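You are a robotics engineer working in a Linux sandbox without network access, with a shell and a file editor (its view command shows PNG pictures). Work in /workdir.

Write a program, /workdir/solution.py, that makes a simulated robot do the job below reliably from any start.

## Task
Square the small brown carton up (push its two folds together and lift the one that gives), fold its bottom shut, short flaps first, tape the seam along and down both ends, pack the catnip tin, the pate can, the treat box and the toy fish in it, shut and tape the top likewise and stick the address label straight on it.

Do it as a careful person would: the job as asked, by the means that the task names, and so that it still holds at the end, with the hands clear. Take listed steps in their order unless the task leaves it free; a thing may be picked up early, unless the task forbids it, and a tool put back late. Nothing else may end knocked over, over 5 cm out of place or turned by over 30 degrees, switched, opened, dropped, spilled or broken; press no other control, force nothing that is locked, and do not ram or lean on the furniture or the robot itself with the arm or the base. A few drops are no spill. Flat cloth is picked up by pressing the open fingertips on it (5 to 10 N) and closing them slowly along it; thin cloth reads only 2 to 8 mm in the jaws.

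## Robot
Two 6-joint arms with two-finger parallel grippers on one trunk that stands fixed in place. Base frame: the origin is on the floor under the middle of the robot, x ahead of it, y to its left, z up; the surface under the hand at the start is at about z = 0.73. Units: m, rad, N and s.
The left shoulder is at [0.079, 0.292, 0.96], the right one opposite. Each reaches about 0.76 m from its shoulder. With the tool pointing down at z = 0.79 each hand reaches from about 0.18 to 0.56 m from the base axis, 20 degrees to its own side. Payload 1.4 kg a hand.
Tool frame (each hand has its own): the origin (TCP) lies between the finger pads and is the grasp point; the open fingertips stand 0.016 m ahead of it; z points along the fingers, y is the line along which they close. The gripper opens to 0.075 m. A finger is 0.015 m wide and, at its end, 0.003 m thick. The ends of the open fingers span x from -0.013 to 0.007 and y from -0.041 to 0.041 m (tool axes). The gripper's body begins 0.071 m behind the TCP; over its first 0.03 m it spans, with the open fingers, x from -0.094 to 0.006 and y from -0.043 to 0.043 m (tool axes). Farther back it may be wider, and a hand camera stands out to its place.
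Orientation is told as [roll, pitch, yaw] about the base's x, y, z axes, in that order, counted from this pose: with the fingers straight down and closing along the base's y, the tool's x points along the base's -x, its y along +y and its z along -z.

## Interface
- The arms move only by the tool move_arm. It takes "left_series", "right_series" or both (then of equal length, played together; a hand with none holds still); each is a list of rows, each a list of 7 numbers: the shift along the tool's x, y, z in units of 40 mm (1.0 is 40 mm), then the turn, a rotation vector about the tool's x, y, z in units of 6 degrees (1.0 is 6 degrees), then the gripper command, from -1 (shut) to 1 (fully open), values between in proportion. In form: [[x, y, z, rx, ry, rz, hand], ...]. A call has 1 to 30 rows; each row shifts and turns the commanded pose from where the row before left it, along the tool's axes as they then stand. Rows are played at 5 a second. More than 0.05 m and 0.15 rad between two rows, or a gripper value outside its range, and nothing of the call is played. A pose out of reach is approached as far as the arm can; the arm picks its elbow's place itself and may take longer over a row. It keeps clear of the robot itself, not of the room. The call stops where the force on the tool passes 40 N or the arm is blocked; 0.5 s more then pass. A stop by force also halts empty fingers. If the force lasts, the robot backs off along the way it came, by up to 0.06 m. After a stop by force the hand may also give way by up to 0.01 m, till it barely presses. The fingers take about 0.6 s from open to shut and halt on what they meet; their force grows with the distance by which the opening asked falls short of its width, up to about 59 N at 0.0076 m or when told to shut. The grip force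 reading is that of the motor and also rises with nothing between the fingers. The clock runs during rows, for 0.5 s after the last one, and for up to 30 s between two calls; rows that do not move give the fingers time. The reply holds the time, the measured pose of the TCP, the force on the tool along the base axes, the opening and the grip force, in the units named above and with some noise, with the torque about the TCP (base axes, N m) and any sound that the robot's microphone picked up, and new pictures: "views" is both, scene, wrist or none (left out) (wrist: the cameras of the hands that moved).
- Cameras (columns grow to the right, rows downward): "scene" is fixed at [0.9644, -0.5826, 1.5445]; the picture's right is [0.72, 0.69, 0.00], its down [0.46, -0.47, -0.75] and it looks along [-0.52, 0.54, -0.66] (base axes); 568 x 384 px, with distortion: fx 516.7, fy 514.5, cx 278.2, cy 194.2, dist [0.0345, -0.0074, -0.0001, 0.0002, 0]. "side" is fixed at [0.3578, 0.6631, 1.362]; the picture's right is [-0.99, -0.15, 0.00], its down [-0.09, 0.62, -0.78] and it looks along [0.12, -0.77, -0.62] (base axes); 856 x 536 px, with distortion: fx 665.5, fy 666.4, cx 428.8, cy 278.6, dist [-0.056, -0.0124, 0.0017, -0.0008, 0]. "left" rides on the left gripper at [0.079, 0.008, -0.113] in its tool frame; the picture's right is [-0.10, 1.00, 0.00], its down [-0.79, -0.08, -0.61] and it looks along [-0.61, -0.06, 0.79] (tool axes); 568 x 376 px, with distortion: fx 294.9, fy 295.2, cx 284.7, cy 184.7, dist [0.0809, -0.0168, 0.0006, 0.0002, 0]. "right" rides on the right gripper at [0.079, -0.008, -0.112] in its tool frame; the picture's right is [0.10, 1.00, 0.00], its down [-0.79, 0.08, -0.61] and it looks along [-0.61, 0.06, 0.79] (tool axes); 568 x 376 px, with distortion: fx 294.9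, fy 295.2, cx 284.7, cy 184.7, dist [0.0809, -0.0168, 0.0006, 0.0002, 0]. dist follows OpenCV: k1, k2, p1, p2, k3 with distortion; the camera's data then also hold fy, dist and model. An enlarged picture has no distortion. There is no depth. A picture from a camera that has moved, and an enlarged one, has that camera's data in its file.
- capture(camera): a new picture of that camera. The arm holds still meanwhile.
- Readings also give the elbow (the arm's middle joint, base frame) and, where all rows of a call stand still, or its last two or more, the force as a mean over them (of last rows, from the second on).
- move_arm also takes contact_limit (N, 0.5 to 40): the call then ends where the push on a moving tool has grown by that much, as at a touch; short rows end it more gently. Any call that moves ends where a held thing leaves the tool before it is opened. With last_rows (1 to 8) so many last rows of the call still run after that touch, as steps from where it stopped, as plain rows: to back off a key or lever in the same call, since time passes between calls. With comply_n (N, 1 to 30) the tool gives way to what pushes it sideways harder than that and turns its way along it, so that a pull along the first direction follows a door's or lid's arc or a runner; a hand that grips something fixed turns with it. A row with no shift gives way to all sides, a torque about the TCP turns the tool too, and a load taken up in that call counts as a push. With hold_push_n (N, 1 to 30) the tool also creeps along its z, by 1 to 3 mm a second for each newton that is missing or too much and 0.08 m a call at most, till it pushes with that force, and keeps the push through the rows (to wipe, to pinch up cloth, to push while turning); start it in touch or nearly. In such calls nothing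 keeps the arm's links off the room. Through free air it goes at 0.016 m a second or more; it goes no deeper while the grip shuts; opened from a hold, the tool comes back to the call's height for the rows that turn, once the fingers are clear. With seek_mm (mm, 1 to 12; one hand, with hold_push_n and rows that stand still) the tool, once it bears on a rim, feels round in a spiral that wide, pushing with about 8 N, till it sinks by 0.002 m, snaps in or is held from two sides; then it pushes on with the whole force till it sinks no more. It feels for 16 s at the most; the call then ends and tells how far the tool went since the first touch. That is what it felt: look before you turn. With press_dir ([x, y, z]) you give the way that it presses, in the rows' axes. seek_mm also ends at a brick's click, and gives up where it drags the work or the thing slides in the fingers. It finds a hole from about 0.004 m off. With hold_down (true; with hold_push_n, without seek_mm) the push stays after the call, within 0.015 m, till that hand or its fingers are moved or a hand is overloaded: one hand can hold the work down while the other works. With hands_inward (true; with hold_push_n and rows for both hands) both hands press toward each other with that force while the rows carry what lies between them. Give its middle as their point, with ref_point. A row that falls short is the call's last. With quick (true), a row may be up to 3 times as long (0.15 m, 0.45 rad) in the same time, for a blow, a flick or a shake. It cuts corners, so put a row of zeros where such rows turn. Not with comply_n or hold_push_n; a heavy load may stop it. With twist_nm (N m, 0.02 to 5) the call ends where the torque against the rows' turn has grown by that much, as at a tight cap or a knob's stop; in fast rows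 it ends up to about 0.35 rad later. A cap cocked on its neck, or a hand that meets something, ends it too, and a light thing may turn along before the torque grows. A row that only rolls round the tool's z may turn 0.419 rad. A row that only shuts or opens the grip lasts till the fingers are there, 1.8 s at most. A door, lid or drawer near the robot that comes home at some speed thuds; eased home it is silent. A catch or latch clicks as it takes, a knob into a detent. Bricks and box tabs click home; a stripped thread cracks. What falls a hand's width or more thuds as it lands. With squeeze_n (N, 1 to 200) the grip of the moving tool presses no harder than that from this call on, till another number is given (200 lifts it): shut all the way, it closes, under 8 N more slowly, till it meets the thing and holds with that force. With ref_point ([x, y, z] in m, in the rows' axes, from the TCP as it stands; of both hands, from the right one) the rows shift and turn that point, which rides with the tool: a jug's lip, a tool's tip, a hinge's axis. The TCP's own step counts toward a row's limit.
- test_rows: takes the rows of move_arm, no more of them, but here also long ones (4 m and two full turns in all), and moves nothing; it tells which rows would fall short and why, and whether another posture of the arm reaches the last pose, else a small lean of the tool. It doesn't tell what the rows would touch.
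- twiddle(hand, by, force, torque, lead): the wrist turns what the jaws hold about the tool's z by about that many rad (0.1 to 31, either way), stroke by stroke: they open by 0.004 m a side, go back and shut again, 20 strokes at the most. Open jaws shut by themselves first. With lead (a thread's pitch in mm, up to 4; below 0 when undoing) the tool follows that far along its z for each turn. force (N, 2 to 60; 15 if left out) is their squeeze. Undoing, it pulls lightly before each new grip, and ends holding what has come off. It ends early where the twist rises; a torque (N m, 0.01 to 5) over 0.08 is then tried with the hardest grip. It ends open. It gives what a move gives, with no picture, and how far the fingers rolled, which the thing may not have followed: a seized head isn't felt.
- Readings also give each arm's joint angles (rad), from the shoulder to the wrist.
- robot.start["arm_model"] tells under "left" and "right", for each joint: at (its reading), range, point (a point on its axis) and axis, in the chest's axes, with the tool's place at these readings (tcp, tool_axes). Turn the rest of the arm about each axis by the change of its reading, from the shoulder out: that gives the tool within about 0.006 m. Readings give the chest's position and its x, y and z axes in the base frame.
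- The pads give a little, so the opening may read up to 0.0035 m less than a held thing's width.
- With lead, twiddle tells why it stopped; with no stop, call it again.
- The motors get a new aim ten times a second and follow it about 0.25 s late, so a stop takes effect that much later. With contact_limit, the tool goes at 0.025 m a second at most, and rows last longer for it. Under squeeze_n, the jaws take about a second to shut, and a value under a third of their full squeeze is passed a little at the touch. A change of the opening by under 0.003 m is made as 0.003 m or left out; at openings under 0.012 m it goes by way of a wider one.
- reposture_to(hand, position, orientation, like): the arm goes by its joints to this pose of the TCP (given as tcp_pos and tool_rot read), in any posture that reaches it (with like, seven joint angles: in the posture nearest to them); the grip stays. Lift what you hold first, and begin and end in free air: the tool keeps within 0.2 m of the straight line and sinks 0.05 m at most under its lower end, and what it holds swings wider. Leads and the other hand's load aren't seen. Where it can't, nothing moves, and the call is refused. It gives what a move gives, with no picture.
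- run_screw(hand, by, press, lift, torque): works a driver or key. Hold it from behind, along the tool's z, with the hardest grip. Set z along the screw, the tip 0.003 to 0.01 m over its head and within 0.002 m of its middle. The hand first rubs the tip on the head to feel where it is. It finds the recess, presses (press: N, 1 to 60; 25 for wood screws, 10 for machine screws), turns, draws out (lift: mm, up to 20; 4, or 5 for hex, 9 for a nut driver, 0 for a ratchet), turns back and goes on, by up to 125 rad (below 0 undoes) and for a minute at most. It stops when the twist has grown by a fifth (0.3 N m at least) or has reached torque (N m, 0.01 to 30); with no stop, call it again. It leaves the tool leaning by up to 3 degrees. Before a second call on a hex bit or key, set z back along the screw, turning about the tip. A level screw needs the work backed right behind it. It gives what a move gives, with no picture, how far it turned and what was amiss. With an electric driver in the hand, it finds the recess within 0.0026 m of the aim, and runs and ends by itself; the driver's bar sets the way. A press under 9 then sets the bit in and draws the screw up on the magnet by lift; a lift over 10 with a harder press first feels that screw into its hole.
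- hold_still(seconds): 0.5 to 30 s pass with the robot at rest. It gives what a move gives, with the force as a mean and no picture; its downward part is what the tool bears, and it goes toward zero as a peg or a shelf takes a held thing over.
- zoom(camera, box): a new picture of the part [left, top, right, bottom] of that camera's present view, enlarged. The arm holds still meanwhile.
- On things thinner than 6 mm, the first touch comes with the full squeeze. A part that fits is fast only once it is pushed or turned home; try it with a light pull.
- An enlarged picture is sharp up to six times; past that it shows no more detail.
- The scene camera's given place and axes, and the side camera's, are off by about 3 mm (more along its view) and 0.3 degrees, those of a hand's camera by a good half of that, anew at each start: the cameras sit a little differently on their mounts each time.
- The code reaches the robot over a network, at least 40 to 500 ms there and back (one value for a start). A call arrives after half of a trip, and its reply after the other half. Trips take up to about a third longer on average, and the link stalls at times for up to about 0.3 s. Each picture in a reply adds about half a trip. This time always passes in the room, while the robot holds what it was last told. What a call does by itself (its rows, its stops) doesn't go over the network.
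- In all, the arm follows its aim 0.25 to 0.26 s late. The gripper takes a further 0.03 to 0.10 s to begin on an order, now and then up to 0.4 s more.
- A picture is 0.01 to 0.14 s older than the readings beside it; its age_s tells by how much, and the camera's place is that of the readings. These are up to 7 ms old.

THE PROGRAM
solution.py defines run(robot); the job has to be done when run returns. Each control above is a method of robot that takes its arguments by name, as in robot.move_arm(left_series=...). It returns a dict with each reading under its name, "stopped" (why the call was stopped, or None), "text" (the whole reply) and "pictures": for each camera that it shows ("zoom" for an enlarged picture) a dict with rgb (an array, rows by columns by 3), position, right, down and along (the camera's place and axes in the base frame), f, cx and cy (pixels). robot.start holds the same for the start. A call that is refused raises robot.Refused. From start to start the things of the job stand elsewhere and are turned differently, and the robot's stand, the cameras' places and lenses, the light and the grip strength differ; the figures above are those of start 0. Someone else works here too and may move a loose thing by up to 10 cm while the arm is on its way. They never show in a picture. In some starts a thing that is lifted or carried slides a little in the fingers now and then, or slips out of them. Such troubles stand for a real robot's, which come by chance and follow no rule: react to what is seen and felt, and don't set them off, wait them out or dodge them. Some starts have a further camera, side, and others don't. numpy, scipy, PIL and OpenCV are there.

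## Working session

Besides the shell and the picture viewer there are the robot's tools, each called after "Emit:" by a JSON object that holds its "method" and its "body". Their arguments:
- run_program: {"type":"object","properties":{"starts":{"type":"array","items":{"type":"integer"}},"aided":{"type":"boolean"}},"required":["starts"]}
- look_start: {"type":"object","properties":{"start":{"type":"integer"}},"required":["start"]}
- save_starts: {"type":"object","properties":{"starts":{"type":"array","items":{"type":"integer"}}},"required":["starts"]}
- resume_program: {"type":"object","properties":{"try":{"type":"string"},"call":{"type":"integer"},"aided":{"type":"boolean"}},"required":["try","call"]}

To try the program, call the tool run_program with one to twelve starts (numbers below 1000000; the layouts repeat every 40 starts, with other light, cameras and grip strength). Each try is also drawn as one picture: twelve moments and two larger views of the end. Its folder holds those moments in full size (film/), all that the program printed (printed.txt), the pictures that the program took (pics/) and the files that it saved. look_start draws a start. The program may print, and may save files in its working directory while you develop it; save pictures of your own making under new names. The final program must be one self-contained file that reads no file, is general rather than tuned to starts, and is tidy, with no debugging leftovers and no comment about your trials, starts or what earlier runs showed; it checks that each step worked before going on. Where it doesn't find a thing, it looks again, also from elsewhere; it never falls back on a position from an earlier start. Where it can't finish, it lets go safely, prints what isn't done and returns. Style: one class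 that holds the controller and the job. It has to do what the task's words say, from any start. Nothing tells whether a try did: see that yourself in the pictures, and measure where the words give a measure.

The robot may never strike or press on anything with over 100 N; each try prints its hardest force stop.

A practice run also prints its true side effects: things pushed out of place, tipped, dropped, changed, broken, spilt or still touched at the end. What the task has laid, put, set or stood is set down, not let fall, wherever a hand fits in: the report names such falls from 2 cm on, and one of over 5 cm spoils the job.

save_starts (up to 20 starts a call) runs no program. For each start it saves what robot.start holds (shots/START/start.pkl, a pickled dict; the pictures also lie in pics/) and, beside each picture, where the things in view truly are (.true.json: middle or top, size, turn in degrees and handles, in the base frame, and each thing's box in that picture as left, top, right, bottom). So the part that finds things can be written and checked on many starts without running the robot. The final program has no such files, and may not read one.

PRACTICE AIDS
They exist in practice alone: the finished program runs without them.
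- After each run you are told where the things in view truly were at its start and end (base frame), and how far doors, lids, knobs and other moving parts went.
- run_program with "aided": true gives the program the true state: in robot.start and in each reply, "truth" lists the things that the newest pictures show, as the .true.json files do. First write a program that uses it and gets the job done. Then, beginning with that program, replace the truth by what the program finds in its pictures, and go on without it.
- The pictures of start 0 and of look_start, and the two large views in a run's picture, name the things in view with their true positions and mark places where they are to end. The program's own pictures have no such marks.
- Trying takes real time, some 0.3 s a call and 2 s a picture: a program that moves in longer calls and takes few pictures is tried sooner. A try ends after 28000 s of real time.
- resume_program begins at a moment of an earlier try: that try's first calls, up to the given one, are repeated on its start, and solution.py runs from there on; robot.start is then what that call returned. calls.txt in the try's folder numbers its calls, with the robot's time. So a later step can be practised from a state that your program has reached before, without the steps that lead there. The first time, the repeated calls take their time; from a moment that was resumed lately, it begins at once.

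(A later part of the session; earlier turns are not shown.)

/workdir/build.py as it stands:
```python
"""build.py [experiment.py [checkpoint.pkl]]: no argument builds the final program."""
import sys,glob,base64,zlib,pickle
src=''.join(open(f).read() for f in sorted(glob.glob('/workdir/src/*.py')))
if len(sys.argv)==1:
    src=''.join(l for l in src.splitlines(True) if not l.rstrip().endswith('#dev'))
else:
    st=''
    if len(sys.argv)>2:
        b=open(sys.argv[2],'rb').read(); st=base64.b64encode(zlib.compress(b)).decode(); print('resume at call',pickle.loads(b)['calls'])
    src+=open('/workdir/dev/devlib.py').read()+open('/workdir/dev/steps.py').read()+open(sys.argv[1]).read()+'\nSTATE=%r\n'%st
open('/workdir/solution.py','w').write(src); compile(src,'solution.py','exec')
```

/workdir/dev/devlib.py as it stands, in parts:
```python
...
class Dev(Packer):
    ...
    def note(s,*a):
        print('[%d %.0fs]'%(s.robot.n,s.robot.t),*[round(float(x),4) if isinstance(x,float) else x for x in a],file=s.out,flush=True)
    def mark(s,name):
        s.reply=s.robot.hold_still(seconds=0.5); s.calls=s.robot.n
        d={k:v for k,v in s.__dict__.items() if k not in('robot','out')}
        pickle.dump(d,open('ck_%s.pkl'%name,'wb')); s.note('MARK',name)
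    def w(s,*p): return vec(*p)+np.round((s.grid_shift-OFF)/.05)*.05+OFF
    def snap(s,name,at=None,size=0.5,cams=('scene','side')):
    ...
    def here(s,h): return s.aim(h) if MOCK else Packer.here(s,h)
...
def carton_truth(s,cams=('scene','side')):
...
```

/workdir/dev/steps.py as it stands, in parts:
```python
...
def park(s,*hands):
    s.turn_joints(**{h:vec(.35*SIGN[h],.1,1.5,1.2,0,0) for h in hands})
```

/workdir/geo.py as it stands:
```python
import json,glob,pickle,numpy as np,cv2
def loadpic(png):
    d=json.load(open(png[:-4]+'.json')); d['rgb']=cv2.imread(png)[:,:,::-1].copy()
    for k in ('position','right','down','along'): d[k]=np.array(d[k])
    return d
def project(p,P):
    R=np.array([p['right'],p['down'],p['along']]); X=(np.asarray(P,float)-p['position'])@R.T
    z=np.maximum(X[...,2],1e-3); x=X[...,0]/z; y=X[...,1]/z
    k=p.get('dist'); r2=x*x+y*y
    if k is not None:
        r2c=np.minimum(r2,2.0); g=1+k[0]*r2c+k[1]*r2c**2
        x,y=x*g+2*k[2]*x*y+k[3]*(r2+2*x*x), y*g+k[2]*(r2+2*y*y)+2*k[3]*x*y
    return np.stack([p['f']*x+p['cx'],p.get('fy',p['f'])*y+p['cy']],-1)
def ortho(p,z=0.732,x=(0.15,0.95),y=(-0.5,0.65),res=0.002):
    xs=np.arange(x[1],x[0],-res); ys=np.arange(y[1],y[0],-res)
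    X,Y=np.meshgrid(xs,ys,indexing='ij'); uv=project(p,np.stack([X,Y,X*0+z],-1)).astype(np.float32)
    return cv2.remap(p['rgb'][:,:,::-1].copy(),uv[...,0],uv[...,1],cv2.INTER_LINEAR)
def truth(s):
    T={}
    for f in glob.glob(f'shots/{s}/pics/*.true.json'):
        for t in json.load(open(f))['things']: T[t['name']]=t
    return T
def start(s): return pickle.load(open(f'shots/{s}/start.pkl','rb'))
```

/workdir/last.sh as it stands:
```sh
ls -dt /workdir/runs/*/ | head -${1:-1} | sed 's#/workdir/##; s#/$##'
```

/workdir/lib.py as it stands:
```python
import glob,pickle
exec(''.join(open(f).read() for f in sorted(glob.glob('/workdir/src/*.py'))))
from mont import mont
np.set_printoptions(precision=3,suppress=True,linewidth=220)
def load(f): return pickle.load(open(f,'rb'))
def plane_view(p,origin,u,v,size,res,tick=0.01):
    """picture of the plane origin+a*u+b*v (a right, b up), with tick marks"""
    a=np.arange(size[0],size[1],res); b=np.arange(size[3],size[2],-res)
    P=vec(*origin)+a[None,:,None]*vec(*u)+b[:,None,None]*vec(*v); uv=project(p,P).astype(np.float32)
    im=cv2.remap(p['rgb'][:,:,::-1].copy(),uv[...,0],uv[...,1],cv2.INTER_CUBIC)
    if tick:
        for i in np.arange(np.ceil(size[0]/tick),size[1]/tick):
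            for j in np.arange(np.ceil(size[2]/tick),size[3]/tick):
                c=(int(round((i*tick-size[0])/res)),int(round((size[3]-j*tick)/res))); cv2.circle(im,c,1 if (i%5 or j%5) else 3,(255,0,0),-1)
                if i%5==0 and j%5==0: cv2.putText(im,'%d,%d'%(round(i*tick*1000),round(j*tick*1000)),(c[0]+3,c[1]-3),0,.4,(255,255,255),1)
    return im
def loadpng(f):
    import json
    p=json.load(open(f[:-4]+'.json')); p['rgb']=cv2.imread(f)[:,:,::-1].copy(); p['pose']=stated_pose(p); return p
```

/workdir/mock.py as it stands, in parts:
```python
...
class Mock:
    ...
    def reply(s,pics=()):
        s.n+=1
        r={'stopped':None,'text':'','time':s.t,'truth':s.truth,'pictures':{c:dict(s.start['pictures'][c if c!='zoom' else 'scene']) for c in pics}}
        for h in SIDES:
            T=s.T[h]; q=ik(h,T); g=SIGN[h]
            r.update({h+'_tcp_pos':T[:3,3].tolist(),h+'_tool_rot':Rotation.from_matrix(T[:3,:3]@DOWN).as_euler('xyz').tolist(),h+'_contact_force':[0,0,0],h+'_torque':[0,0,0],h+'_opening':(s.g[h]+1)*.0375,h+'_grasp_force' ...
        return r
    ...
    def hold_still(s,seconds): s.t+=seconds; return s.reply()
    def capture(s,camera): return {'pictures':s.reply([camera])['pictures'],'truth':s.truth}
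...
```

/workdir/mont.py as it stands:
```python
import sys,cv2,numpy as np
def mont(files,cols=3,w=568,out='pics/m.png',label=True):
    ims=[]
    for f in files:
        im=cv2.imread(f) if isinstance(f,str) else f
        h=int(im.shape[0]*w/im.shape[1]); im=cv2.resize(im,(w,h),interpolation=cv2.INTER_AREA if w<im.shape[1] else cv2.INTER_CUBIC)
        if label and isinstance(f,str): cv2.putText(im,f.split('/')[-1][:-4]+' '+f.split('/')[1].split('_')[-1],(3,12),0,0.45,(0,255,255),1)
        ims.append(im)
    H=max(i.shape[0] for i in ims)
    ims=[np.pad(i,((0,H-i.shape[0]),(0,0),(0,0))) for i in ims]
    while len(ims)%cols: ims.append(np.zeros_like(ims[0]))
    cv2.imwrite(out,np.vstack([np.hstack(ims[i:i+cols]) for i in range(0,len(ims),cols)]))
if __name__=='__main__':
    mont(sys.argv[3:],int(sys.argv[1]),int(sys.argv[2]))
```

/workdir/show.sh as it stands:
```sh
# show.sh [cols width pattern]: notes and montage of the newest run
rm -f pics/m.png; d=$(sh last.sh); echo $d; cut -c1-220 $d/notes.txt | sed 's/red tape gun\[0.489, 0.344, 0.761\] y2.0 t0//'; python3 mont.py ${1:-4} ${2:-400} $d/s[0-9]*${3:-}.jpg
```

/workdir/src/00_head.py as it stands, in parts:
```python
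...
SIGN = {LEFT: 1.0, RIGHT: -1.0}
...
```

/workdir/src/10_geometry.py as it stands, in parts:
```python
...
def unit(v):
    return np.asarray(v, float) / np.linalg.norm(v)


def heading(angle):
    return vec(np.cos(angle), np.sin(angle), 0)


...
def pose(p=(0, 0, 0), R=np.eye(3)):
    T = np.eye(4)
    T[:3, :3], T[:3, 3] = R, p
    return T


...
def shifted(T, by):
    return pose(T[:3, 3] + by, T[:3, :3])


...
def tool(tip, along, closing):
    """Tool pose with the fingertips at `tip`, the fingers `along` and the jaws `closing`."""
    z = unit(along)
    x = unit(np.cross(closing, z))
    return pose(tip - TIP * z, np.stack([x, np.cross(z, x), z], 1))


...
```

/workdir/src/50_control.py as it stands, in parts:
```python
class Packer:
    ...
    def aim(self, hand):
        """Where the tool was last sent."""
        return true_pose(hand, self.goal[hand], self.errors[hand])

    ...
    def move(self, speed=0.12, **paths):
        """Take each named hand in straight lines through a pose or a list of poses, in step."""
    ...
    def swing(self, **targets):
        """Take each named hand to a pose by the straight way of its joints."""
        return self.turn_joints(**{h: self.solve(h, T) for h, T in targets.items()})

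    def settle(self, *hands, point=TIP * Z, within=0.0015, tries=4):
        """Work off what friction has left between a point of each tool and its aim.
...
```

Emit:
{"method": "resume_program", "body": {"try": "034_start0", "call": 173, "aided": true}}

```text
start 0: the program ran to its end; ended at 410 s after 51 calls; force stops 0; side effects: none; picture: runs/035_start0/film.png
truly, at the start (base frame, m): small brown carton middle [0.46, 0.14, 0.734], turned -90.0 degrees; catnip tin middle [0.368, -0.196, 0.75], turned 91.0 degrees; small brown carton inside top [0.415, 0.14, 0.81], turned -90.0 degrees; pate can middle [0.418, -0.288, 0.747], turned -147.0 degrees; treat box middle [0.448, -0.195, 0.748], turned -87.0 degrees; toy fish middle [0.657, -0.101, 0.743], turned -46.0 degrees; address label middle [0.59, -0.24, 0.807], turned -90.0 degrees; small brown carton left bottom flap middle [0.375, 0.17, 0.74], turned to 0.0 degrees (shut 90.0, open 0.0); small brown carton front bottom flap middle [0.371, 0.14, 0.734], turned to 0.0 degrees (shut 90.0, open 0.0); small brown carton left wall middle [0.46, 0.17, 0.74], turned to 2.0 degrees (shut 90.0, open 0.0); small brown carton back bottom flap middle [0.371, -0.01, 0.743], turned to 0.0 degrees (shut 90.0, open 0.0); small brown carton left top flap middle [0.545, 0.17, 0.74], turned to 0.0 degrees (shut 90.0, open 0.0); small brown carton front top flap middle [0.549, 0.14, 0.734], turned to 0.0 degrees (shut 90.0, open 0.0); small brown carton back wall middle [0.46, -0.01, 0.743], turned to 178.0 degrees (shut 90.0, open 0.0); small brown carton right bottom flap middle [0.375, -0.04, 0.736], turned to -0.0 degrees (shut 90.0, open 0.0); red tape gun middle [0.489, 0.344, 0.761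], turned 2.0 degrees
truly, at the end (base frame, m): small brown carton middle [0.441, -0.013, 0.858], turned -35.0 degrees; catnip tin middle [0.327, -0.403, 0.748], turned 91.0 degrees; small brown carton inside top [0.484, 0.051, 0.903], turned -35.0 degrees; pate can middle [0.32, -0.488, 0.745], turned -148.0 degrees; treat box middle [0.423, -0.421, 0.746], turned -87.0 degrees; toy fish middle [0.657, -0.101, 0.743], turned -46.0 degrees; address label middle [0.59, -0.24, 0.807], turned -90.0 degrees; small brown carton front bottom flap middle [0.441, -0.012, 0.947], turned to 1.4 degrees (shut 90.0, open 0.0); small brown carton left bottom flap middle [0.417, 0.091, 0.943], turned to 1.2 degrees (shut 90.0, open 0.0); small brown carton left wall middle [0.417, 0.092, 0.858], turned to 68.2 degrees (shut 90.0, open 0.0); small brown carton right bottom flap middle [0.591, -0.03, 0.943], turned to 0.8 degrees (shut 90.0, open 0.0); small brown carton back bottom flap middle [0.568, 0.075, 0.947], turned to -1.6 degrees (shut 90.0, open 0.0); small brown carton left top flap middle [0.417, 0.092, 0.774], turned to 0.1 degrees (shut 90.0, open 0.0); small brown carton front top flap middle [0.441, -0.013, 0.77], turned to 0.1 degrees (shut 90.0, open 0.0); small brown carton right wall middle [0.592, -0.03, 0.858], turned to 68.2 degrees (shut 90.0, open 0.0); small brown carton back wall middle [0.568, 0.074, 0.858], turned to 111.8 degrees (shut 90.0, open 0.0)
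truly, parts that move: small brown carton left bottom flap turns from 90 (shut) to 0 (open) degrees: 0 at the start, -0.1 to 2.8 on the way, 1.2 at the end; small brown carton front bottom flap turns from 90 (shut) to 0 (open) degrees: 0 at the start, 0 to 3.1 on the way, 1.4 at the end; small brown carton left wall turns from 90 (shut) to 0 (open) degrees: 2 at the start, 2 to 87.7 on the way, 68.2 at the end; small brown carton back bottom flap turns from 90 (shut) to 0 (open) degrees: 0 at the start, -25.4 to 9.4 on the way, -1.6 at the end; small brown carton left top flap turns from 90 (shut) to 0 (open) degrees: 0 at the start, 0 to 0.1 on the way, 0.1 at the end; small brown carton front top flap turns from 90 (shut) to 0 (open) degrees: 0 at the start, 0 to 0.9 on the way, 0.1 at the end; small brown carton back wall turns from 90 (shut) to 0 (open) degrees: 178 at the start, 92.3 to 178 on the way, 111.8 at the end; small brown carton right bottom flap turns from 90 (shut) to 0 (open) degrees: -0 at the start, -0 to 0.8 on the way, 0.8 at the end
```

```bash
cd /workdir && sh show.sh 3 480
```

```text
runs/035_start0
[181 312s] SNAP in 45 [0.372, 0.034, 0.858] y-48.0 t90 bb=-2 bw=132 fb=0 ft=1 lb=3 lt=0 lw=48 rb=1 rw=48
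[181 312s] [[0.0, 0.8, 2.1], [-0.2, -0.9, 1.9]]
[184 314s] SNAP out 45 0 [0.382, 0.006, 0.858] y-49.0 t90 bb=-2 bw=116 fb=0 ft=1 lb=1 lt=0 lw=64 rb=1 rw=64
[184 314s] [[-0.1, -0.9, -1.9], [3.8, 1.1, 0.1]]
[187 317s] SNAP in 90 [0.424, -0.01, 0.858] y-37.0 t90 bb=-2 bw=115 fb=2 ft=1 lb=2 lt=0 lw=65 rb=1 rw=65
[187 317s] [[-0.5, 0.5, 1.2], [0.6, -0.9, 1.8]]
[190 320s] SNAP out 90 0 [0.425, -0.011, 0.858] y-37.0 t90 bb=-2 bw=114 fb=2 ft=1 lb=2 lt=0 lw=66 rb=1 rw=66
[190 320s] [[0.3, -0.7, -2.2], [4.2, 1.7, 0.3]]
[193 323s] SNAP in 90 [0.428, -0.011, 0.858] y-37.0 t90 bb=-2 bw=114 fb=2 ft=1 lb=2 lt=0 lw=66 rb=1 rw=66
[193 323s] [[0.0, 1.0, 1.2], [0.7, -1.4, 1.8]]
[195 329s] SNAP in [0.428, -0.01, 0.858] y-36.0 t90 bb=-2 bw=114 fb=2 ft=1 lb=2 lt=0 lw=66 rb=1 rw=66
[198 332s] SNAP out 90 6 [0.429, -0.011, 0.858] y-37.0 t90 bb=-2 bw=114 fb=2 ft=1 lb=2 lt=0 lw=66 rb=1 rw=66
[198 332s] [[0.5, -1.8, -1.8], [3.8, 1.5, 0.7]]
[201 335s] SNAP in 120 [0.435, -0.008, 0.858] y-35.0 t90 bb=-2 bw=114 fb=1 ft=0 lb=1 lt=0 lw=66 rb=1 rw=66
[201 335s] [[-1.0, 0.0, 1.4], [-0.7, -0.3, -0.9]]
[204 338s] SNAP out 120 0 [0.439, -0.012, 0.858] y-35.0 t90 bb=-2 bw=112 fb=1 ft=0 lb=1 lt=0 lw=68 rb=1 rw=68
[204 338s] [[0.2, 0.0, -2.0], [3.7, 1.7, 0.4]]
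[207 341s] SNAP in 120 [0.44, -0.011, 0.858] y-34.0 t90 bb=-2 bw=112 fb=3 ft=0 lb=1 lt=0 lw=68 rb=1 rw=68
[207 341s] [[-0.3, -0.5, 1.7], [-0.4, -0.1, 2.5]]
[209 348s] SNAP in [0.441, -0.011, 0.858] y-34.0 t90 bb=-2 bw=112 fb=3 ft=0 lb=1 lt=0 lw=68 rb=1 rw=68
[212 351s] SNAP out 120 6 [0.441, -0.011, 0.858] y-34.0 t90 bb=-2 bw=112 fb=1 ft=0 lb=1 lt=0 lw=68 rb=1 rw=68
[212 351s] [[0.7, -0.5, -1.1], [3.1, 0.6, 0.0]]
[215 354s] SNAP in 120 [0.441, -0.011, 0.858] y-34.0 t90 bb=-2 bw=112 fb=1 ft=0 lb=1 lt=0 lw=68 rb=1 rw=68
[215 354s] [[-0.2, -0.1, 1.0], [0.5, 0.5, 1.2]]
[219 382s] SNAP out 120 25 [0.441, -0.013, 0.858] y-35.0 t90 bb=-2 bw=112 fb=1 ft=0 lb=1 lt=0 lw=68 rb=1 rw=68
[219 382s] [[-0.2, -0.5, -2.8], [3.1, 0.2, 0.2]]
[220 382s] SNAP out [0.441, -0.013, 0.858] y-35.0 t90 bb=-2 bw=112 fb=1 ft=0 lb=1 lt=0 lw=68 rb=1 rw=68
[223 408s] SNAP later [0.441, -0.013, 0.858] y-35.0 t90 bb=-2 bw=112 fb=1 ft=0 lb=1 lt=0 lw=68 rb=1 rw=68
[223 408s] [[-0.2, -0.5, -2.8], [3.1, 0.2, 0.2]]
[224 410s] MARK short
```

View /workdir/pics/m.png

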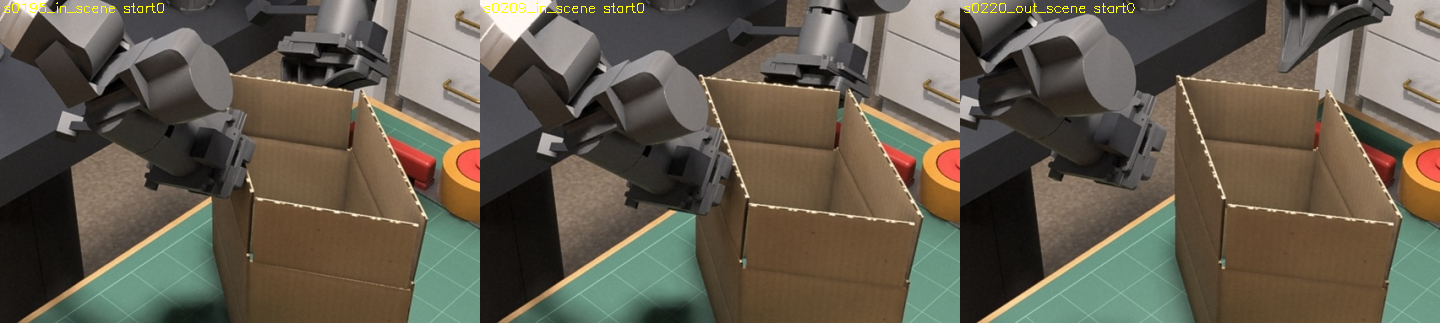

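```bash
cd /workdir && cat > dev/e17.py <<'E'
def experiment(s):
    s.watch=('',); D=np.radians
    K,th=s.carton_truth()
    if MOCK: K=pose(s.w(.412,.042,.858),K[:3,:3]); th=1.57
    u=unit(K[:3,0]*[1,1,0]); u=u*np.sign(u[1]); c=K[:3,3]; o=.05; s.opening={h:o for h in HANDS}
    def at(h,a,gap=.002,r=.058,t=.45):
        n=SIGN[h]*u; a=np.radians(a); z=unit(-n*np.sin(t)-Z*np.cos(t)+.25*X)
        return tool(c+n*.107+.047*Z+r*(Z*np.cos(a)-n*np.sin(a))+gap*(n*np.cos(a)+Z*np.sin(a)),z,u)@pose((.002,-SIGN[h]*o/2,0))
    def tell(n): s.robot.capture(camera='scene'); s.robot.capture(camera='side'); s.tell(n); s.note([s.reply[h+'_contact_force'] for h in HANDS],[((s.here(h)-s.aim(h))[:3,3]*1000).round() for h in HANDS])
    s.swing(**{h:shifted(at(h,0,.02),.035*Z) for h in HANDS}); s.move(**{h:at(h,0,.012) for h in HANDS}); s.settle(*HANDS)
    for a in (15,30,45,60,75,90,105):
        s.move(.04,**{h:at(h,a) for h in HANDS}); tell('in %d'%a)
        if a in(30,60,105): s.snap('in',c+.05*Z,.5,('scene',))
    s.mark('in')
    s.move(.06,**{h:[at(h,a) for a in np.linspace(90,-5,6)] for h in HANDS}); tell('out')
E
python3 build.py dev/e17.py runs/034_start0/ck_stood.pkl && python3 mock.py
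```

```text
resume at call 173
  near: call 192 {'arms': 6}
  near: call 195 {'arms': 1}
  near: call 198 {'arms': 2}
  near: call 203 {'arms': 1}
mock ok 32 calls 16 s
```

Emit:
{"method": "resume_program", "body": {"try": "034_start0", "call": 173, "aided": true}}

```text
start 0: the program ran to its end; ended at 325 s after 36 calls; force stops 0; side effects: none; picture: runs/036_start0/film.png
truly, at the start (base frame, m): small brown carton middle [0.46, 0.14, 0.734], turned -90.0 degrees; catnip tin middle [0.368, -0.196, 0.75], turned 91.0 degrees; small brown carton inside top [0.415, 0.14, 0.81], turned -90.0 degrees; pate can middle [0.418, -0.288, 0.747], turned -147.0 degrees; treat box middle [0.448, -0.195, 0.748], turned -87.0 degrees; toy fish middle [0.657, -0.101, 0.743], turned -46.0 degrees; address label middle [0.59, -0.24, 0.807], turned -90.0 degrees; small brown carton left bottom flap middle [0.375, 0.17, 0.74], turned to 0.0 degrees (shut 90.0, open 0.0); small brown carton front bottom flap middle [0.371, 0.14, 0.734], turned to 0.0 degrees (shut 90.0, open 0.0); small brown carton left wall middle [0.46, 0.17, 0.74], turned to 2.0 degrees (shut 90.0, open 0.0); small brown carton back bottom flap middle [0.371, -0.01, 0.743], turned to 0.0 degrees (shut 90.0, open 0.0); small brown carton left top flap middle [0.545, 0.17, 0.74], turned to 0.0 degrees (shut 90.0, open 0.0); small brown carton front top flap middle [0.549, 0.14, 0.734], turned to 0.0 degrees (shut 90.0, open 0.0); small brown carton back wall middle [0.46, -0.01, 0.743], turned to 178.0 degrees (shut 90.0, open 0.0); small brown carton right bottom flap middle [0.375, -0.04, 0.736], turned to -0.0 degrees (shut 90.0, open 0.0); red tape gun middle [0.489,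 0.344, 0.761], turned 2.0 degrees
truly, at the end (base frame, m): small brown carton middle [0.34, 0.042, 0.858], turned -90.0 degrees; catnip tin middle [0.327, -0.403, 0.748], turned 91.0 degrees; small brown carton inside top [0.417, 0.043, 0.903], turned -90.0 degrees; pate can middle [0.32, -0.488, 0.745], turned -148.0 degrees; treat box middle [0.423, -0.421, 0.746], turned -87.0 degrees; toy fish middle [0.657, -0.101, 0.743], turned -46.0 degrees; address label middle [0.59, -0.24, 0.807], turned -90.0 degrees; small brown carton left bottom flap middle [0.415, 0.116, 0.929], turned to 51.1 degrees (shut 90.0, open 0.0); small brown carton right bottom flap middle [0.419, -0.038, 0.929], turned to 51.8 degrees (shut 90.0, open 0.0); small brown carton front bottom flap middle [0.339, 0.042, 0.947], turned to -1.5 degrees (shut 90.0, open 0.0); small brown carton left wall middle [0.416, 0.146, 0.858], turned to 87.2 degrees (shut 90.0, open 0.0); small brown carton right wall middle [0.418, -0.068, 0.858], turned to 87.2 degrees (shut 90.0, open 0.0); small brown carton back bottom flap middle [0.495, 0.036, 0.947], turned to -1.8 degrees (shut 90.0, open 0.0); small brown carton back wall middle [0.494, 0.036, 0.858], turned to 92.8 degrees (shut 90.0, open 0.0); small brown carton left top flap middle [0.416, 0.146, 0.774], turned to 0.1 degrees (shut 90.0, open 0.0); small brown carton right top flap middle [0.417, -0.068, 0.774], turned to 0.0 degrees (shut 90.0, open 0.0)
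truly, parts that move: small brown carton left bottom flap turns from 90 (shut) to 0 (open) degrees: 0 at the start, -0.1 to 96.5 on the way, 51.1 at the end; small brown carton front bottom flap turns from 90 (shut) to 0 (open) degrees: 0 at the start, -4.6 to 0.2 on the way, -1.5 at the end; small brown carton left wall turns from 90 (shut) to 0 (open) degrees: 2 at the start, 2 to 87.5 on the way, 87.2 at the end; small brown carton back bottom flap turns from 90 (shut) to 0 (open) degrees: 0 at the start, -5.2 to 1.3 on the way, -1.8 at the end; small brown carton left top flap turns from 90 (shut) to 0 (open) degrees: 0 at the start, 0 to 0.1 on the way, 0.1 at the end; small brown carton front top flap turns from 90 (shut) to 0 (open) degrees: 0 at the start, 0 to 1 on the way, 1 at the end; small brown carton back wall turns from 90 (shut) to 0 (open) degrees: 178 at the start, 92.5 to 178 on the way, 92.8 at the end; small brown carton right bottom flap turns from 90 (shut) to 0 (open) degrees: -0 at the start, -0 to 97.6 on the way, 51.8 at the end
```

```bash
cd /workdir && sh show.sh 3 480
```

```text
runs/036_start0
[184 313s] SNAP in 15 [0.339, 0.055, 0.858] y-87.0 t90 bb=1 bw=103 fb=0 lb=8 lt=0 lw=77 rb=7 rt=0 rw=77
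[184 313s] [[-3.4, 3.3, -0.3], [-3.8, -4.0, -0.1]] [array([ 1.,  8., -1.]), array([ 5., -5.,  2.])]
[187 314s] SNAP in 30 [0.34, 0.052, 0.858] y-87.0 t90 bb=-0 bw=102 fb=-0 lb=14 lt=0 lw=78 rb=14 rt=0 rw=78
[187 314s] [[-3.3, 6.1, 0.7], [-2.8, -6.1, 2.0]] [array([ 2., 14.,  2.]), array([  8., -13.,   6.])]
[188 314s] SNAP in [0.34, 0.052, 0.858] y-87.0 t90 bb=-0 bw=102 fb=-0 lb=14 lt=0 lw=78 rb=14 rt=0 rw=78
[191 316s] SNAP in 45 [0.34, 0.052, 0.858] y-87.0 t90 bb=-3 bw=102 fb=-2 lb=24 lt=0 lw=78 rb=25 rt=0 rw=78
[191 316s] [[-1.8, 5.6, 6.1], [-2.2, -6.7, 3.5]] [array([ 0., 16.,  7.]), array([ 10., -14.,  10.])]
[194 317s] SNAP in 60 [0.341, 0.047, 0.858] y-87.0 t90 bb=-5 bw=99 fb=-4 lb=40 lt=0 lw=81 rb=43 rt=0 rw=81
[194 317s] [[-1.5, 3.6, 6.7], [1.3, -5.0, 7.1]] [array([ 1., 12., 11.]), array([ 12., -12.,  13.])]
[195 317s] SNAP in [0.341, 0.047, 0.858] y-87.0 t90 bb=-5 bw=99 fb=-4 lb=41 lt=0 lw=81 rb=43 rt=0 rw=81
[198 318s] SNAP in 75 [0.342, 0.044, 0.858] y-89.0 t90 bb=-4 bw=95 fb=-3 lb=59 lt=0 lw=85 rb=61 rt=0 rw=85
[198 318s] [[-0.8, 3.7, 5.5], [0.8, -3.2, 5.6]] [array([ 5.,  6., 12.]), array([ 9., -8., 13.])]
[201 319s] SNAP in 90 [0.342, 0.042, 0.858] y-90.0 t90 bb=-2 bw=93 fb=-2 lb=78 lt=0 lw=87 rb=79 rt=0 rw=87
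[201 319s] [[-0.5, 2.1, 5.4], [-1.3, -3.0, 5.1]] [array([ 7.,  3., 12.]), array([ 8., -4., 13.])]
[204 320s] SNAP in 105 [0.342, 0.042, 0.858] y-90.0 t90 bb=-2 bw=92 fb=-2 lb=96 lt=0 lw=88 rb=98 rt=0 rw=88
[204 320s] [[-0.3, 1.1, 4.8], [0.2, -2.1, 5.0]] [array([ 7.,  0., 11.]), array([ 7., -1., 11.])]
[205 320s] SNAP in [0.342, 0.042, 0.858] y-90.0 t90 bb=-2 bw=92 fb=-2 ft=0 lb=96 lt=0 lw=88 rb=98 rt=0 rw=88
[206 322s] MARK in
[209 325s] SNAP out [0.34, 0.042, 0.858] y-90.0 t90 bb=-2 bw=93 fb=-2 lb=51 lt=0 lw=87 rb=52 rt=0 rw=87
[209 325s] [[2.6, -0.9, 0.7], [3.2, 2.4, 0.5]] [array([ 2.,  1., -3.]), array([-0.,  1.,  3.])]
```

View /workdir/pics/m.png

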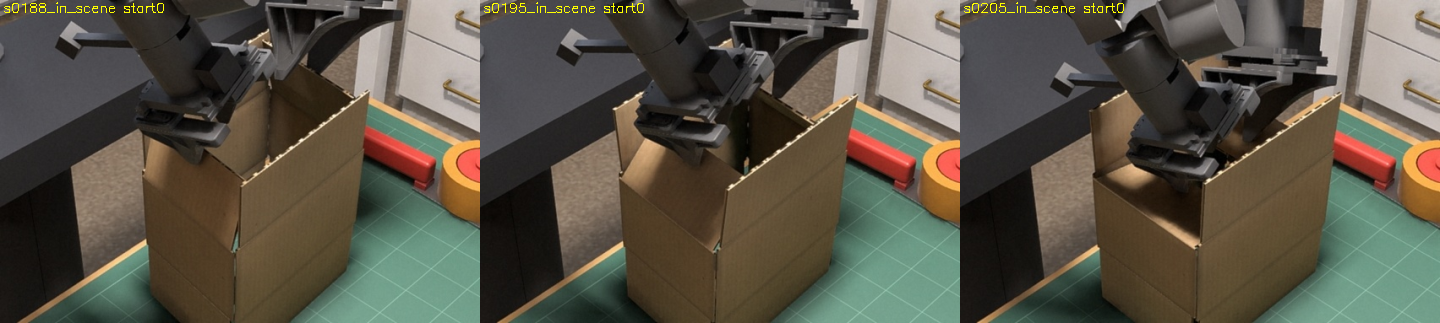

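```bash
cd /workdir
cat > dev/e18.py <<'E'
def experiment(s):
    s.watch=(); D=np.radians; o=.05; u=heading(D(93)); c=s.w(.4115,.042,.858)
    def at(h,a,gap=.002,r=.058,t=.45):
        n=SIGN[h]*u; a=np.radians(a); z=unit(-n*np.sin(t)-Z*np.cos(t)+.25*X)
        return tool(c+n*.107+.047*Z+r*(Z*np.cos(a)-n*np.sin(a))+gap*(n*np.cos(a)+Z*np.sin(a)),z,u)@pose((.002,-SIGN[h]*o/2,0))
    def tell(n):
        s.robot.capture(camera='scene'); s.note(n,[s.robot.truth['small brown carton '+k]['now'] for k in ('left bottom flap','right bottom flap','back bottom flap','left wall')],[s.reply[h+'_contact_force'] for h in HANDS])
    for end,hold in ((105,5),(105,15),(105,30),(105,30),(130,3)):
        s.move(.06,**{h:[at(h,a) for a in np.linspace(90,end,3)] for h in HANDS}); s.robot.hold_still(seconds=hold); tell('in')
        s.move(.06,**{h:[at(h,a) for a in np.linspace(90,40,3)] for h in HANDS}); tell('out %d'%hold)
    s.robot.hold_still(seconds=30); tell('later'); s.move(**{h:shifted(at(h,20),.04*Z) for h in HANDS}); park(s,*HANDS); s.mark('short')
E
python3 build.py dev/e18.py runs/036_start0/ck_in.pkl && python3 mock.py | tail -4
```

```text
resume at call 206
  near: call 225 {'arms': 1}
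  near: call 227 {'arms': 1}
  near: call 230 {'arms': 1}
mock ok 30 calls 140 s
```

Emit:
{"method": "resume_program", "body": {"try": "036_start0", "call": 206, "aided": true}}

```text
start 0: the program ran to its end; ended at 465 s after 30 calls; force stops 0; side effects: none; picture: runs/037_start0/film.png
truly, at the start (base frame, m): small brown carton middle [0.46, 0.14, 0.734], turned -90.0 degrees; catnip tin middle [0.368, -0.196, 0.75], turned 91.0 degrees; small brown carton inside top [0.415, 0.14, 0.81], turned -90.0 degrees; pate can middle [0.418, -0.288, 0.747], turned -147.0 degrees; treat box middle [0.448, -0.195, 0.748], turned -87.0 degrees; toy fish middle [0.657, -0.101, 0.743], turned -46.0 degrees; address label middle [0.59, -0.24, 0.807], turned -90.0 degrees; small brown carton left bottom flap middle [0.375, 0.17, 0.74], turned to 0.0 degrees (shut 90.0, open 0.0); small brown carton front bottom flap middle [0.371, 0.14, 0.734], turned to 0.0 degrees (shut 90.0, open 0.0); small brown carton left wall middle [0.46, 0.17, 0.74], turned to 2.0 degrees (shut 90.0, open 0.0); small brown carton back bottom flap middle [0.371, -0.01, 0.743], turned to 0.0 degrees (shut 90.0, open 0.0); small brown carton left top flap middle [0.545, 0.17, 0.74], turned to 0.0 degrees (shut 90.0, open 0.0); small brown carton front top flap middle [0.549, 0.14, 0.734], turned to 0.0 degrees (shut 90.0, open 0.0); small brown carton back wall middle [0.46, -0.01, 0.743], turned to 178.0 degrees (shut 90.0, open 0.0); small brown carton right bottom flap middle [0.375, -0.04, 0.736], turned to -0.0 degrees (shut 90.0, open 0.0); red tape gun middle [0.489, 0.344, 0.761], turned 2.0 degrees
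truly, at the end (base frame, m): small brown carton middle [0.345, 0.043, 0.858], turned -90.0 degrees; catnip tin middle [0.327, -0.403, 0.748], turned 91.0 degrees; small brown carton inside top [0.421, 0.044, 0.903], turned -90.0 degrees; pate can middle [0.32, -0.488, 0.745], turned -148.0 degrees; treat box middle [0.423, -0.421, 0.746], turned -87.0 degrees; toy fish middle [0.657, -0.101, 0.743], turned -46.0 degrees; address label middle [0.59, -0.24, 0.807], turned -90.0 degrees; red tape gun middle [0.489, 0.344, 0.761], turned 2.0 degrees; small brown carton left wall middle [0.421, 0.147, 0.858], turned to 87.4 degrees (shut 90.0, open 0.0); small brown carton left bottom flap middle [0.42, 0.111, 0.917], turned to 71.9 degrees (shut 90.0, open 0.0); small brown carton left top flap middle [0.421, 0.147, 0.774], turned to 0.1 degrees (shut 90.0, open 0.0); small brown carton front bottom flap middle [0.344, 0.043, 0.947], turned to -1.4 degrees (shut 90.0, open 0.0); small brown carton back bottom flap middle [0.5, 0.038, 0.947], turned to -1.8 degrees (shut 90.0, open 0.0); small brown carton right wall middle [0.422, -0.066, 0.858], turned to 87.4 degrees (shut 90.0, open 0.0); label feeder middle [0.616, -0.24, 0.769], turned -90.0 degrees; small brown carton right bottom flap middle [0.423, -0.031, 0.919], turned to 69.0 degrees (shut 90.0, open 0.0)
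truly, parts that move: small brown carton left bottom flap turns from 90 (shut) to 0 (open) degrees: 0 at the start, -0.1 to 123.5 on the way, 71.9 at the end; small brown carton front bottom flap turns from 90 (shut) to 0 (open) degrees: 0 at the start, -4.6 to 0.2 on the way, -1.4 at the end; small brown carton left wall turns from 90 (shut) to 0 (open) degrees: 2 at the start, 2 to 87.5 on the way, 87.4 at the end; small brown carton back bottom flap turns from 90 (shut) to 0 (open) degrees: 0 at the start, -5.2 to 1.3 on the way, -1.8 at the end; small brown carton left top flap turns from 90 (shut) to 0 (open) degrees: 0 at the start, 0 to 0.1 on the way, 0.1 at the end; small brown carton front top flap turns from 90 (shut) to 0 (open) degrees: 0 at the start, -0.9 to 1.3 on the way, -0.3 at the end; small brown carton back wall turns from 90 (shut) to 0 (open) degrees: 178 at the start, 92.5 to 178 on the way, 92.6 at the end; small brown carton right bottom flap turns from 90 (shut) to 0 (open) degrees: -0 at the start, -0 to 119.3 on the way, 69 at the end
```

```bash
cd /workdir && cat $(sh last.sh)/notes.txt
```

```text
[209 329s] in [103.5, 100.7, -1.9, 87.5] [[-1.3, 2.4, 5.2], [1.7, 0.9, 4.3]]
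[211 331s] out 5 [60.5, 59.0, -1.9, 87.4] [[0.2, 0.0, -2.2], [-0.9, 0.8, -1.1]]
[214 349s] in [103.6, 100.1, -1.9, 87.5] [[-1.5, 2.2, 4.9], [-1.5, -1.4, 4.6]]
[216 351s] out 15 [61.7, 59.3, -1.8, 87.3] [[-0.4, -1.3, -2.3], [0.0, 0.5, -1.6]]
[219 384s] in [102.8, 100.6, -1.8, 87.4] [[-1.0, 1.0, 3.9], [0.6, -0.1, 3.8]]
[221 386s] out 30 [61.7, 59.7, -1.8, 87.4] [[0.6, -1.8, -1.6], [-0.4, 0.0, -2.1]]
[224 418s] in [103.9, 99.4, -1.8, 87.4] [[-0.4, 1.0, 3.7], [-0.5, -0.6, 2.9]]
[226 421s] out 30 [61.8, 59.7, -1.8, 87.4] [[0.5, 0.1, -1.9], [-0.2, 0.9, -1.6]]
[229 427s] in [123.5, 119.0, -1.8, 87.4] [[-1.0, -0.8, 4.3], [-0.6, 0.4, 3.3]]
[231 429s] out 3 [71.9, 69.0, -1.8, 87.4] [[-0.4, -0.5, -2.5], [0.1, 0.1, -0.8]]
[233 460s] later [71.9, 69.0, -1.8, 87.4] [[-0.4, -0.5, -2.5], [0.1, 0.1, -0.8]]
[236 465s] MARK short
```

```bash
cd /workdir
ls pics; ls runs/*/p_*.pkl 2>/dev/null | head -30; cat dev/design.py dev/search2.py
```

```text
m.png
runs/007_start0/p_gun0.pkl
runs/007_start0/p_gun1.pkl
runs/007_start0/p_gun2.pkl
runs/007_start0/p_gunz0.pkl
runs/007_start0/p_gunz1.pkl
runs/007_start0/p_gunz2.pkl
runs/007_start0/p_hand0.pkl
runs/007_start0/p_hand1.pkl
runs/007_start0/p_survey.pkl
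runs/009_start0/p_sights.pkl
runs/009_start0/p_survey.pkl
runs/019_start0/p_T0.pkl
runs/019_start0/p_T1.pkl
runs/019_start0/p_T2.pkl
import sys; sys.path.insert(0,'/workdir')
from lib import *
import geo
rng=np.random.default_rng(0)
mir=lambda h,q: q*vec(SIGN[h],1,1,1,SIGN[h],SIGN[h])
U,V=np.meshgrid(np.linspace(-.9,.9,13),np.linspace(-.6,.3,7)); k=(abs(U)>.3+V*.5)|(V<-.15); RAY=np.c_[U[k],V[k],np.ones(k.sum())]@np.array([[0,1,0],[-.79,0,-.61],[-.61,0,.79]])
TR=[geo.truth(s)['small brown carton inside'] for s in range(0,40,2)]
def safe(q):
    T=chain(LEFT,q)[0]; pts=apply(T,[[0,0,.016],[.11,0,-.125],[-.1,.06,-.08],[-.1,-.06,-.08],[0,.06,-.08],[0,-.06,-.08],[-.04,0,-.2]])
    return pts[:,2].min()>.87 and pts[:,0].max()<.6 and pts[:,0].min()>.22 and pts[:,1].min()>.04
def seen(q):
    out=[]
    for h in HANDS:
        T=chain(h,mir(h,q))[0]; c=apply(T,[.079,0,-.113]); D=RAY@T[:3,:3].T; H=c+D*((.732-c[2])/np.minimum(D[:,2],-1e-3))[:,None]
        for t in TR:
            a=np.radians(t['yaw']); m=vec(*t['top'])+.075*heading(a)+.045*heading(a+np.pi/2); d=H-m
            on=(d[:,0]>-.16)&(d[:,0]<.24)&(d[:,1]>-.38)&(d[:,1]<.25)&~((abs(d@heading(a))<.19)&(abs(d@heading(a+1.57))<.135))&(np.linalg.norm(H-c,axis=1)<.65)
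            out.append(on.mean())
    return np.percentile(out,10)
C=[]
while len(C)<250:
    q=rng.uniform([-.8,-.3,.5,-.6,-1.1,-1.9],[.3,1.3,2.6,1.4,1.1,1.9]).round(1)
    if len(C)%3==0:q[2]=round(rng.uniform(.55,1.),1)
    if safe(q) and chain(LEFT,q)[0][2,3]<1.06 and seen(q)>.17: C.append(q)
def model(q,x): return base_error(LEFT,q,x[6:12])@chain(LEFT,q+x[:6]+x[18]*own_weight(LEFT,q)*vec(0,0,0,1,1,1))[0]
sp=np.r_[.01,.015,.015,.07,.07,.07,[.02]*3,[.015]*3,[.0017]*3,[.003]*3,.003]; x0=np.zeros(19); x0[6:9]=(.018,.01,.005)
def J(q,cam):
    f=lambda x: model(q,x)@(pose(vec(.079,0,-.113)+x[12:15],rot(x[15:18])) if cam else np.eye(4)); T=f(x0); o=[]
    for i in range(19):
        x=x0.copy(); x[i]+=sp[i]*.01; A=f(x); o.append(np.r_[(A-T)[:3,3],.25*rotvec(A[:3,:3]@T[:3,:3].T)]*100)
    return np.array(o).T
I=[(lambda j:j.T@j/.0008**2)(J(q,1)) for q in C]; W=0; n=0
while n<60:
    q=rng.uniform([-1,-.3,.7,-.6,-1.2,-1.9],[.4,1.5,2.6,1.5,1.2,1.9]); p=chain(LEFT,q)[0][:3,3]
    if .74<p[2]<1 and .3<p[0]<.62: j=J(q,0)[:3]; W=W+j.T@j/60; n+=1
cost=lambda S: np.sqrt(np.trace(W@np.linalg.inv(np.eye(19)+sum(I[i] for i in S))))
S=list(range(12))
for it in range(3):
    for k in range(len(S)): S[k]=min((i for i in range(len(C)) if i not in S[:k]+S[k+1:]),key=lambda i:cost(S[:k]+[i]+S[k+1:]))
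print(cost(S)); cur=vec(-.2,.3,1.5,1.2,0,0)
while S:
    i=min(S,key=lambda i:abs(C[i]-cur).max()+10*(not all(safe(cur+(C[i]-cur)*t) for t in np.linspace(.2,1,9)))); S.remove(i)
    print(tuple(C[i].tolist()),chain(LEFT,C[i])[0][:3,3],round(seen(C[i]),2),all(safe(cur+(C[i]-cur)*t) for t in np.linspace(.2,1,9))); cur=C[i]
import sys; sys.path.insert(0,'/workdir')
from dev.search1 import *
def dense(P): 
    P=np.array(P); return np.vstack([np.linspace(a,b,2,endpoint=False) for a,b in zip(P,P[1:])]+[P[-1:]])
P=dense(path(0))
def score(h,G,C,psi):
    Q=np.array([joints_for(h,gun_pose(C,D(psi),*p)@G) for p in P]); return np.minimum(Q-JOINT_LOW,JOINT_HIGH-Q).min()
for h in HANDS:
  for name,pre,flip,gs in (('nat',0,0,(-30,0,20,45,70,90,135,180)),('flip',0,1,(-20,0,20,45,70,90,135)),('side',90,0,(0,45,90,135,180)),('sideflip',90,1,(0,45,90,135,180))):
    for g in gs:
        G=pose((.02,0,0),rot(D(pre)*X)@rot(-D(g)*Y)@DOWN@rot(flip*np.pi*Z)); o=''; best=-9
        for C in ((.38,.0,.835),(.45,.1,.835),(.38,.0,.91),(.45,.1,.91)):
            S=np.array([score(h,G,vec(*C),psi) for psi in range(0,360,15)]); o+=' | %5.2f @%3d n%d'%(S.max(),15*S.argmax(),(S>.05).sum()); best=max(best,S.max())
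        if best>-.1: print(h,name,g,o)
```

```bash
cd /workdir && cat dev/search1.py; cat > f_.py <<'E'
from lib import *
ims=[]
for i in range(3):
    for n in ('gun','gunz'):
        p=load('runs/007_start0/p_%s%d.pkl'%(n,i)); cv2.imwrite('/tmp/%s%d.png'%(n,i),p['rgb'][:,:,::-1]); print(n,i,p['rgb'].shape,p['pose'][:3,3] if 'pose' in p else None)
E
python3 f_.py; python3 mont.py 3 520 /tmp/gun0.png /tmp/gun1.png /tmp/gun2.png /tmp/gunz0.png /tmp/gunz1.png /tmp/gunz2.png
```

```text
import sys; sys.path.insert(0,'/workdir')
from lib import *
ROLLER=vec(.238,-.033,0)
def gun_pose(C,psi,s,h,tau):
    d=heading(psi); gx=-(Z*np.cos(tau)+d*np.sin(tau)); gy=-(d*np.cos(tau)-Z*np.sin(tau)); R=np.stack([gx,gy,np.cross(gx,gy)],1)
    return pose(C+s*d+h*Z-R@ROLLER,R)
def grip(g,x=.02): return pose((x,0,-.004),rot(-g*Y)@DOWN)
D=np.radians
def path(t1): return [(-.119,-.05,D(t1)),(-.119,0,D(t1+5)),(-.08,.012,D(t1+10)),(.0,.012,D(50)),(.105,.012,D(60)),(.119,-.075,D(60)),(.119,-.075,D(28))]
if __name__=='__main__':
  for g in (25,35,45):
    print('gamma',g,'pick',[round(joint_margin(joints_for(LEFT,pose((x,.33,.761))@grip(D(g)))),2) for x in (.28,.32,.4,.5)])
    for psi in (90,105,120,135,150,165,180):
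        o=''
        for x,y in ((.38,0),(.38,.15),(.45,.05),(.52,0),(.52,.15)):
            o+=' | '
            for top in (.835,.91):
                Q=np.array([joints_for(LEFT,gun_pose(vec(x,y,top),D(psi),*p)@grip(D(g))) for p in path(0)]); M=np.minimum(Q-JOINT_LOW,JOINT_HIGH-Q); i,j=np.unravel_index(M.argmin(),M.shape); o+='%5.2f p%dj%d '%(M.min(),i,j)
        print(psi,o)
gun 0 (376, 568, 3) [0.58  0.309 0.984]
gunz 0 (377, 568, 3) [0.58  0.309 0.984]
gun 1 (376, 568, 3) [0.502 0.341 1.042]
gunz 1 (377, 568, 3) [0.502 0.341 1.042]
gun 2 (376, 568, 3) [0.4   0.331 1.042]
gunz 2 (377, 568, 3) [0.4   0.331 1.042]
```

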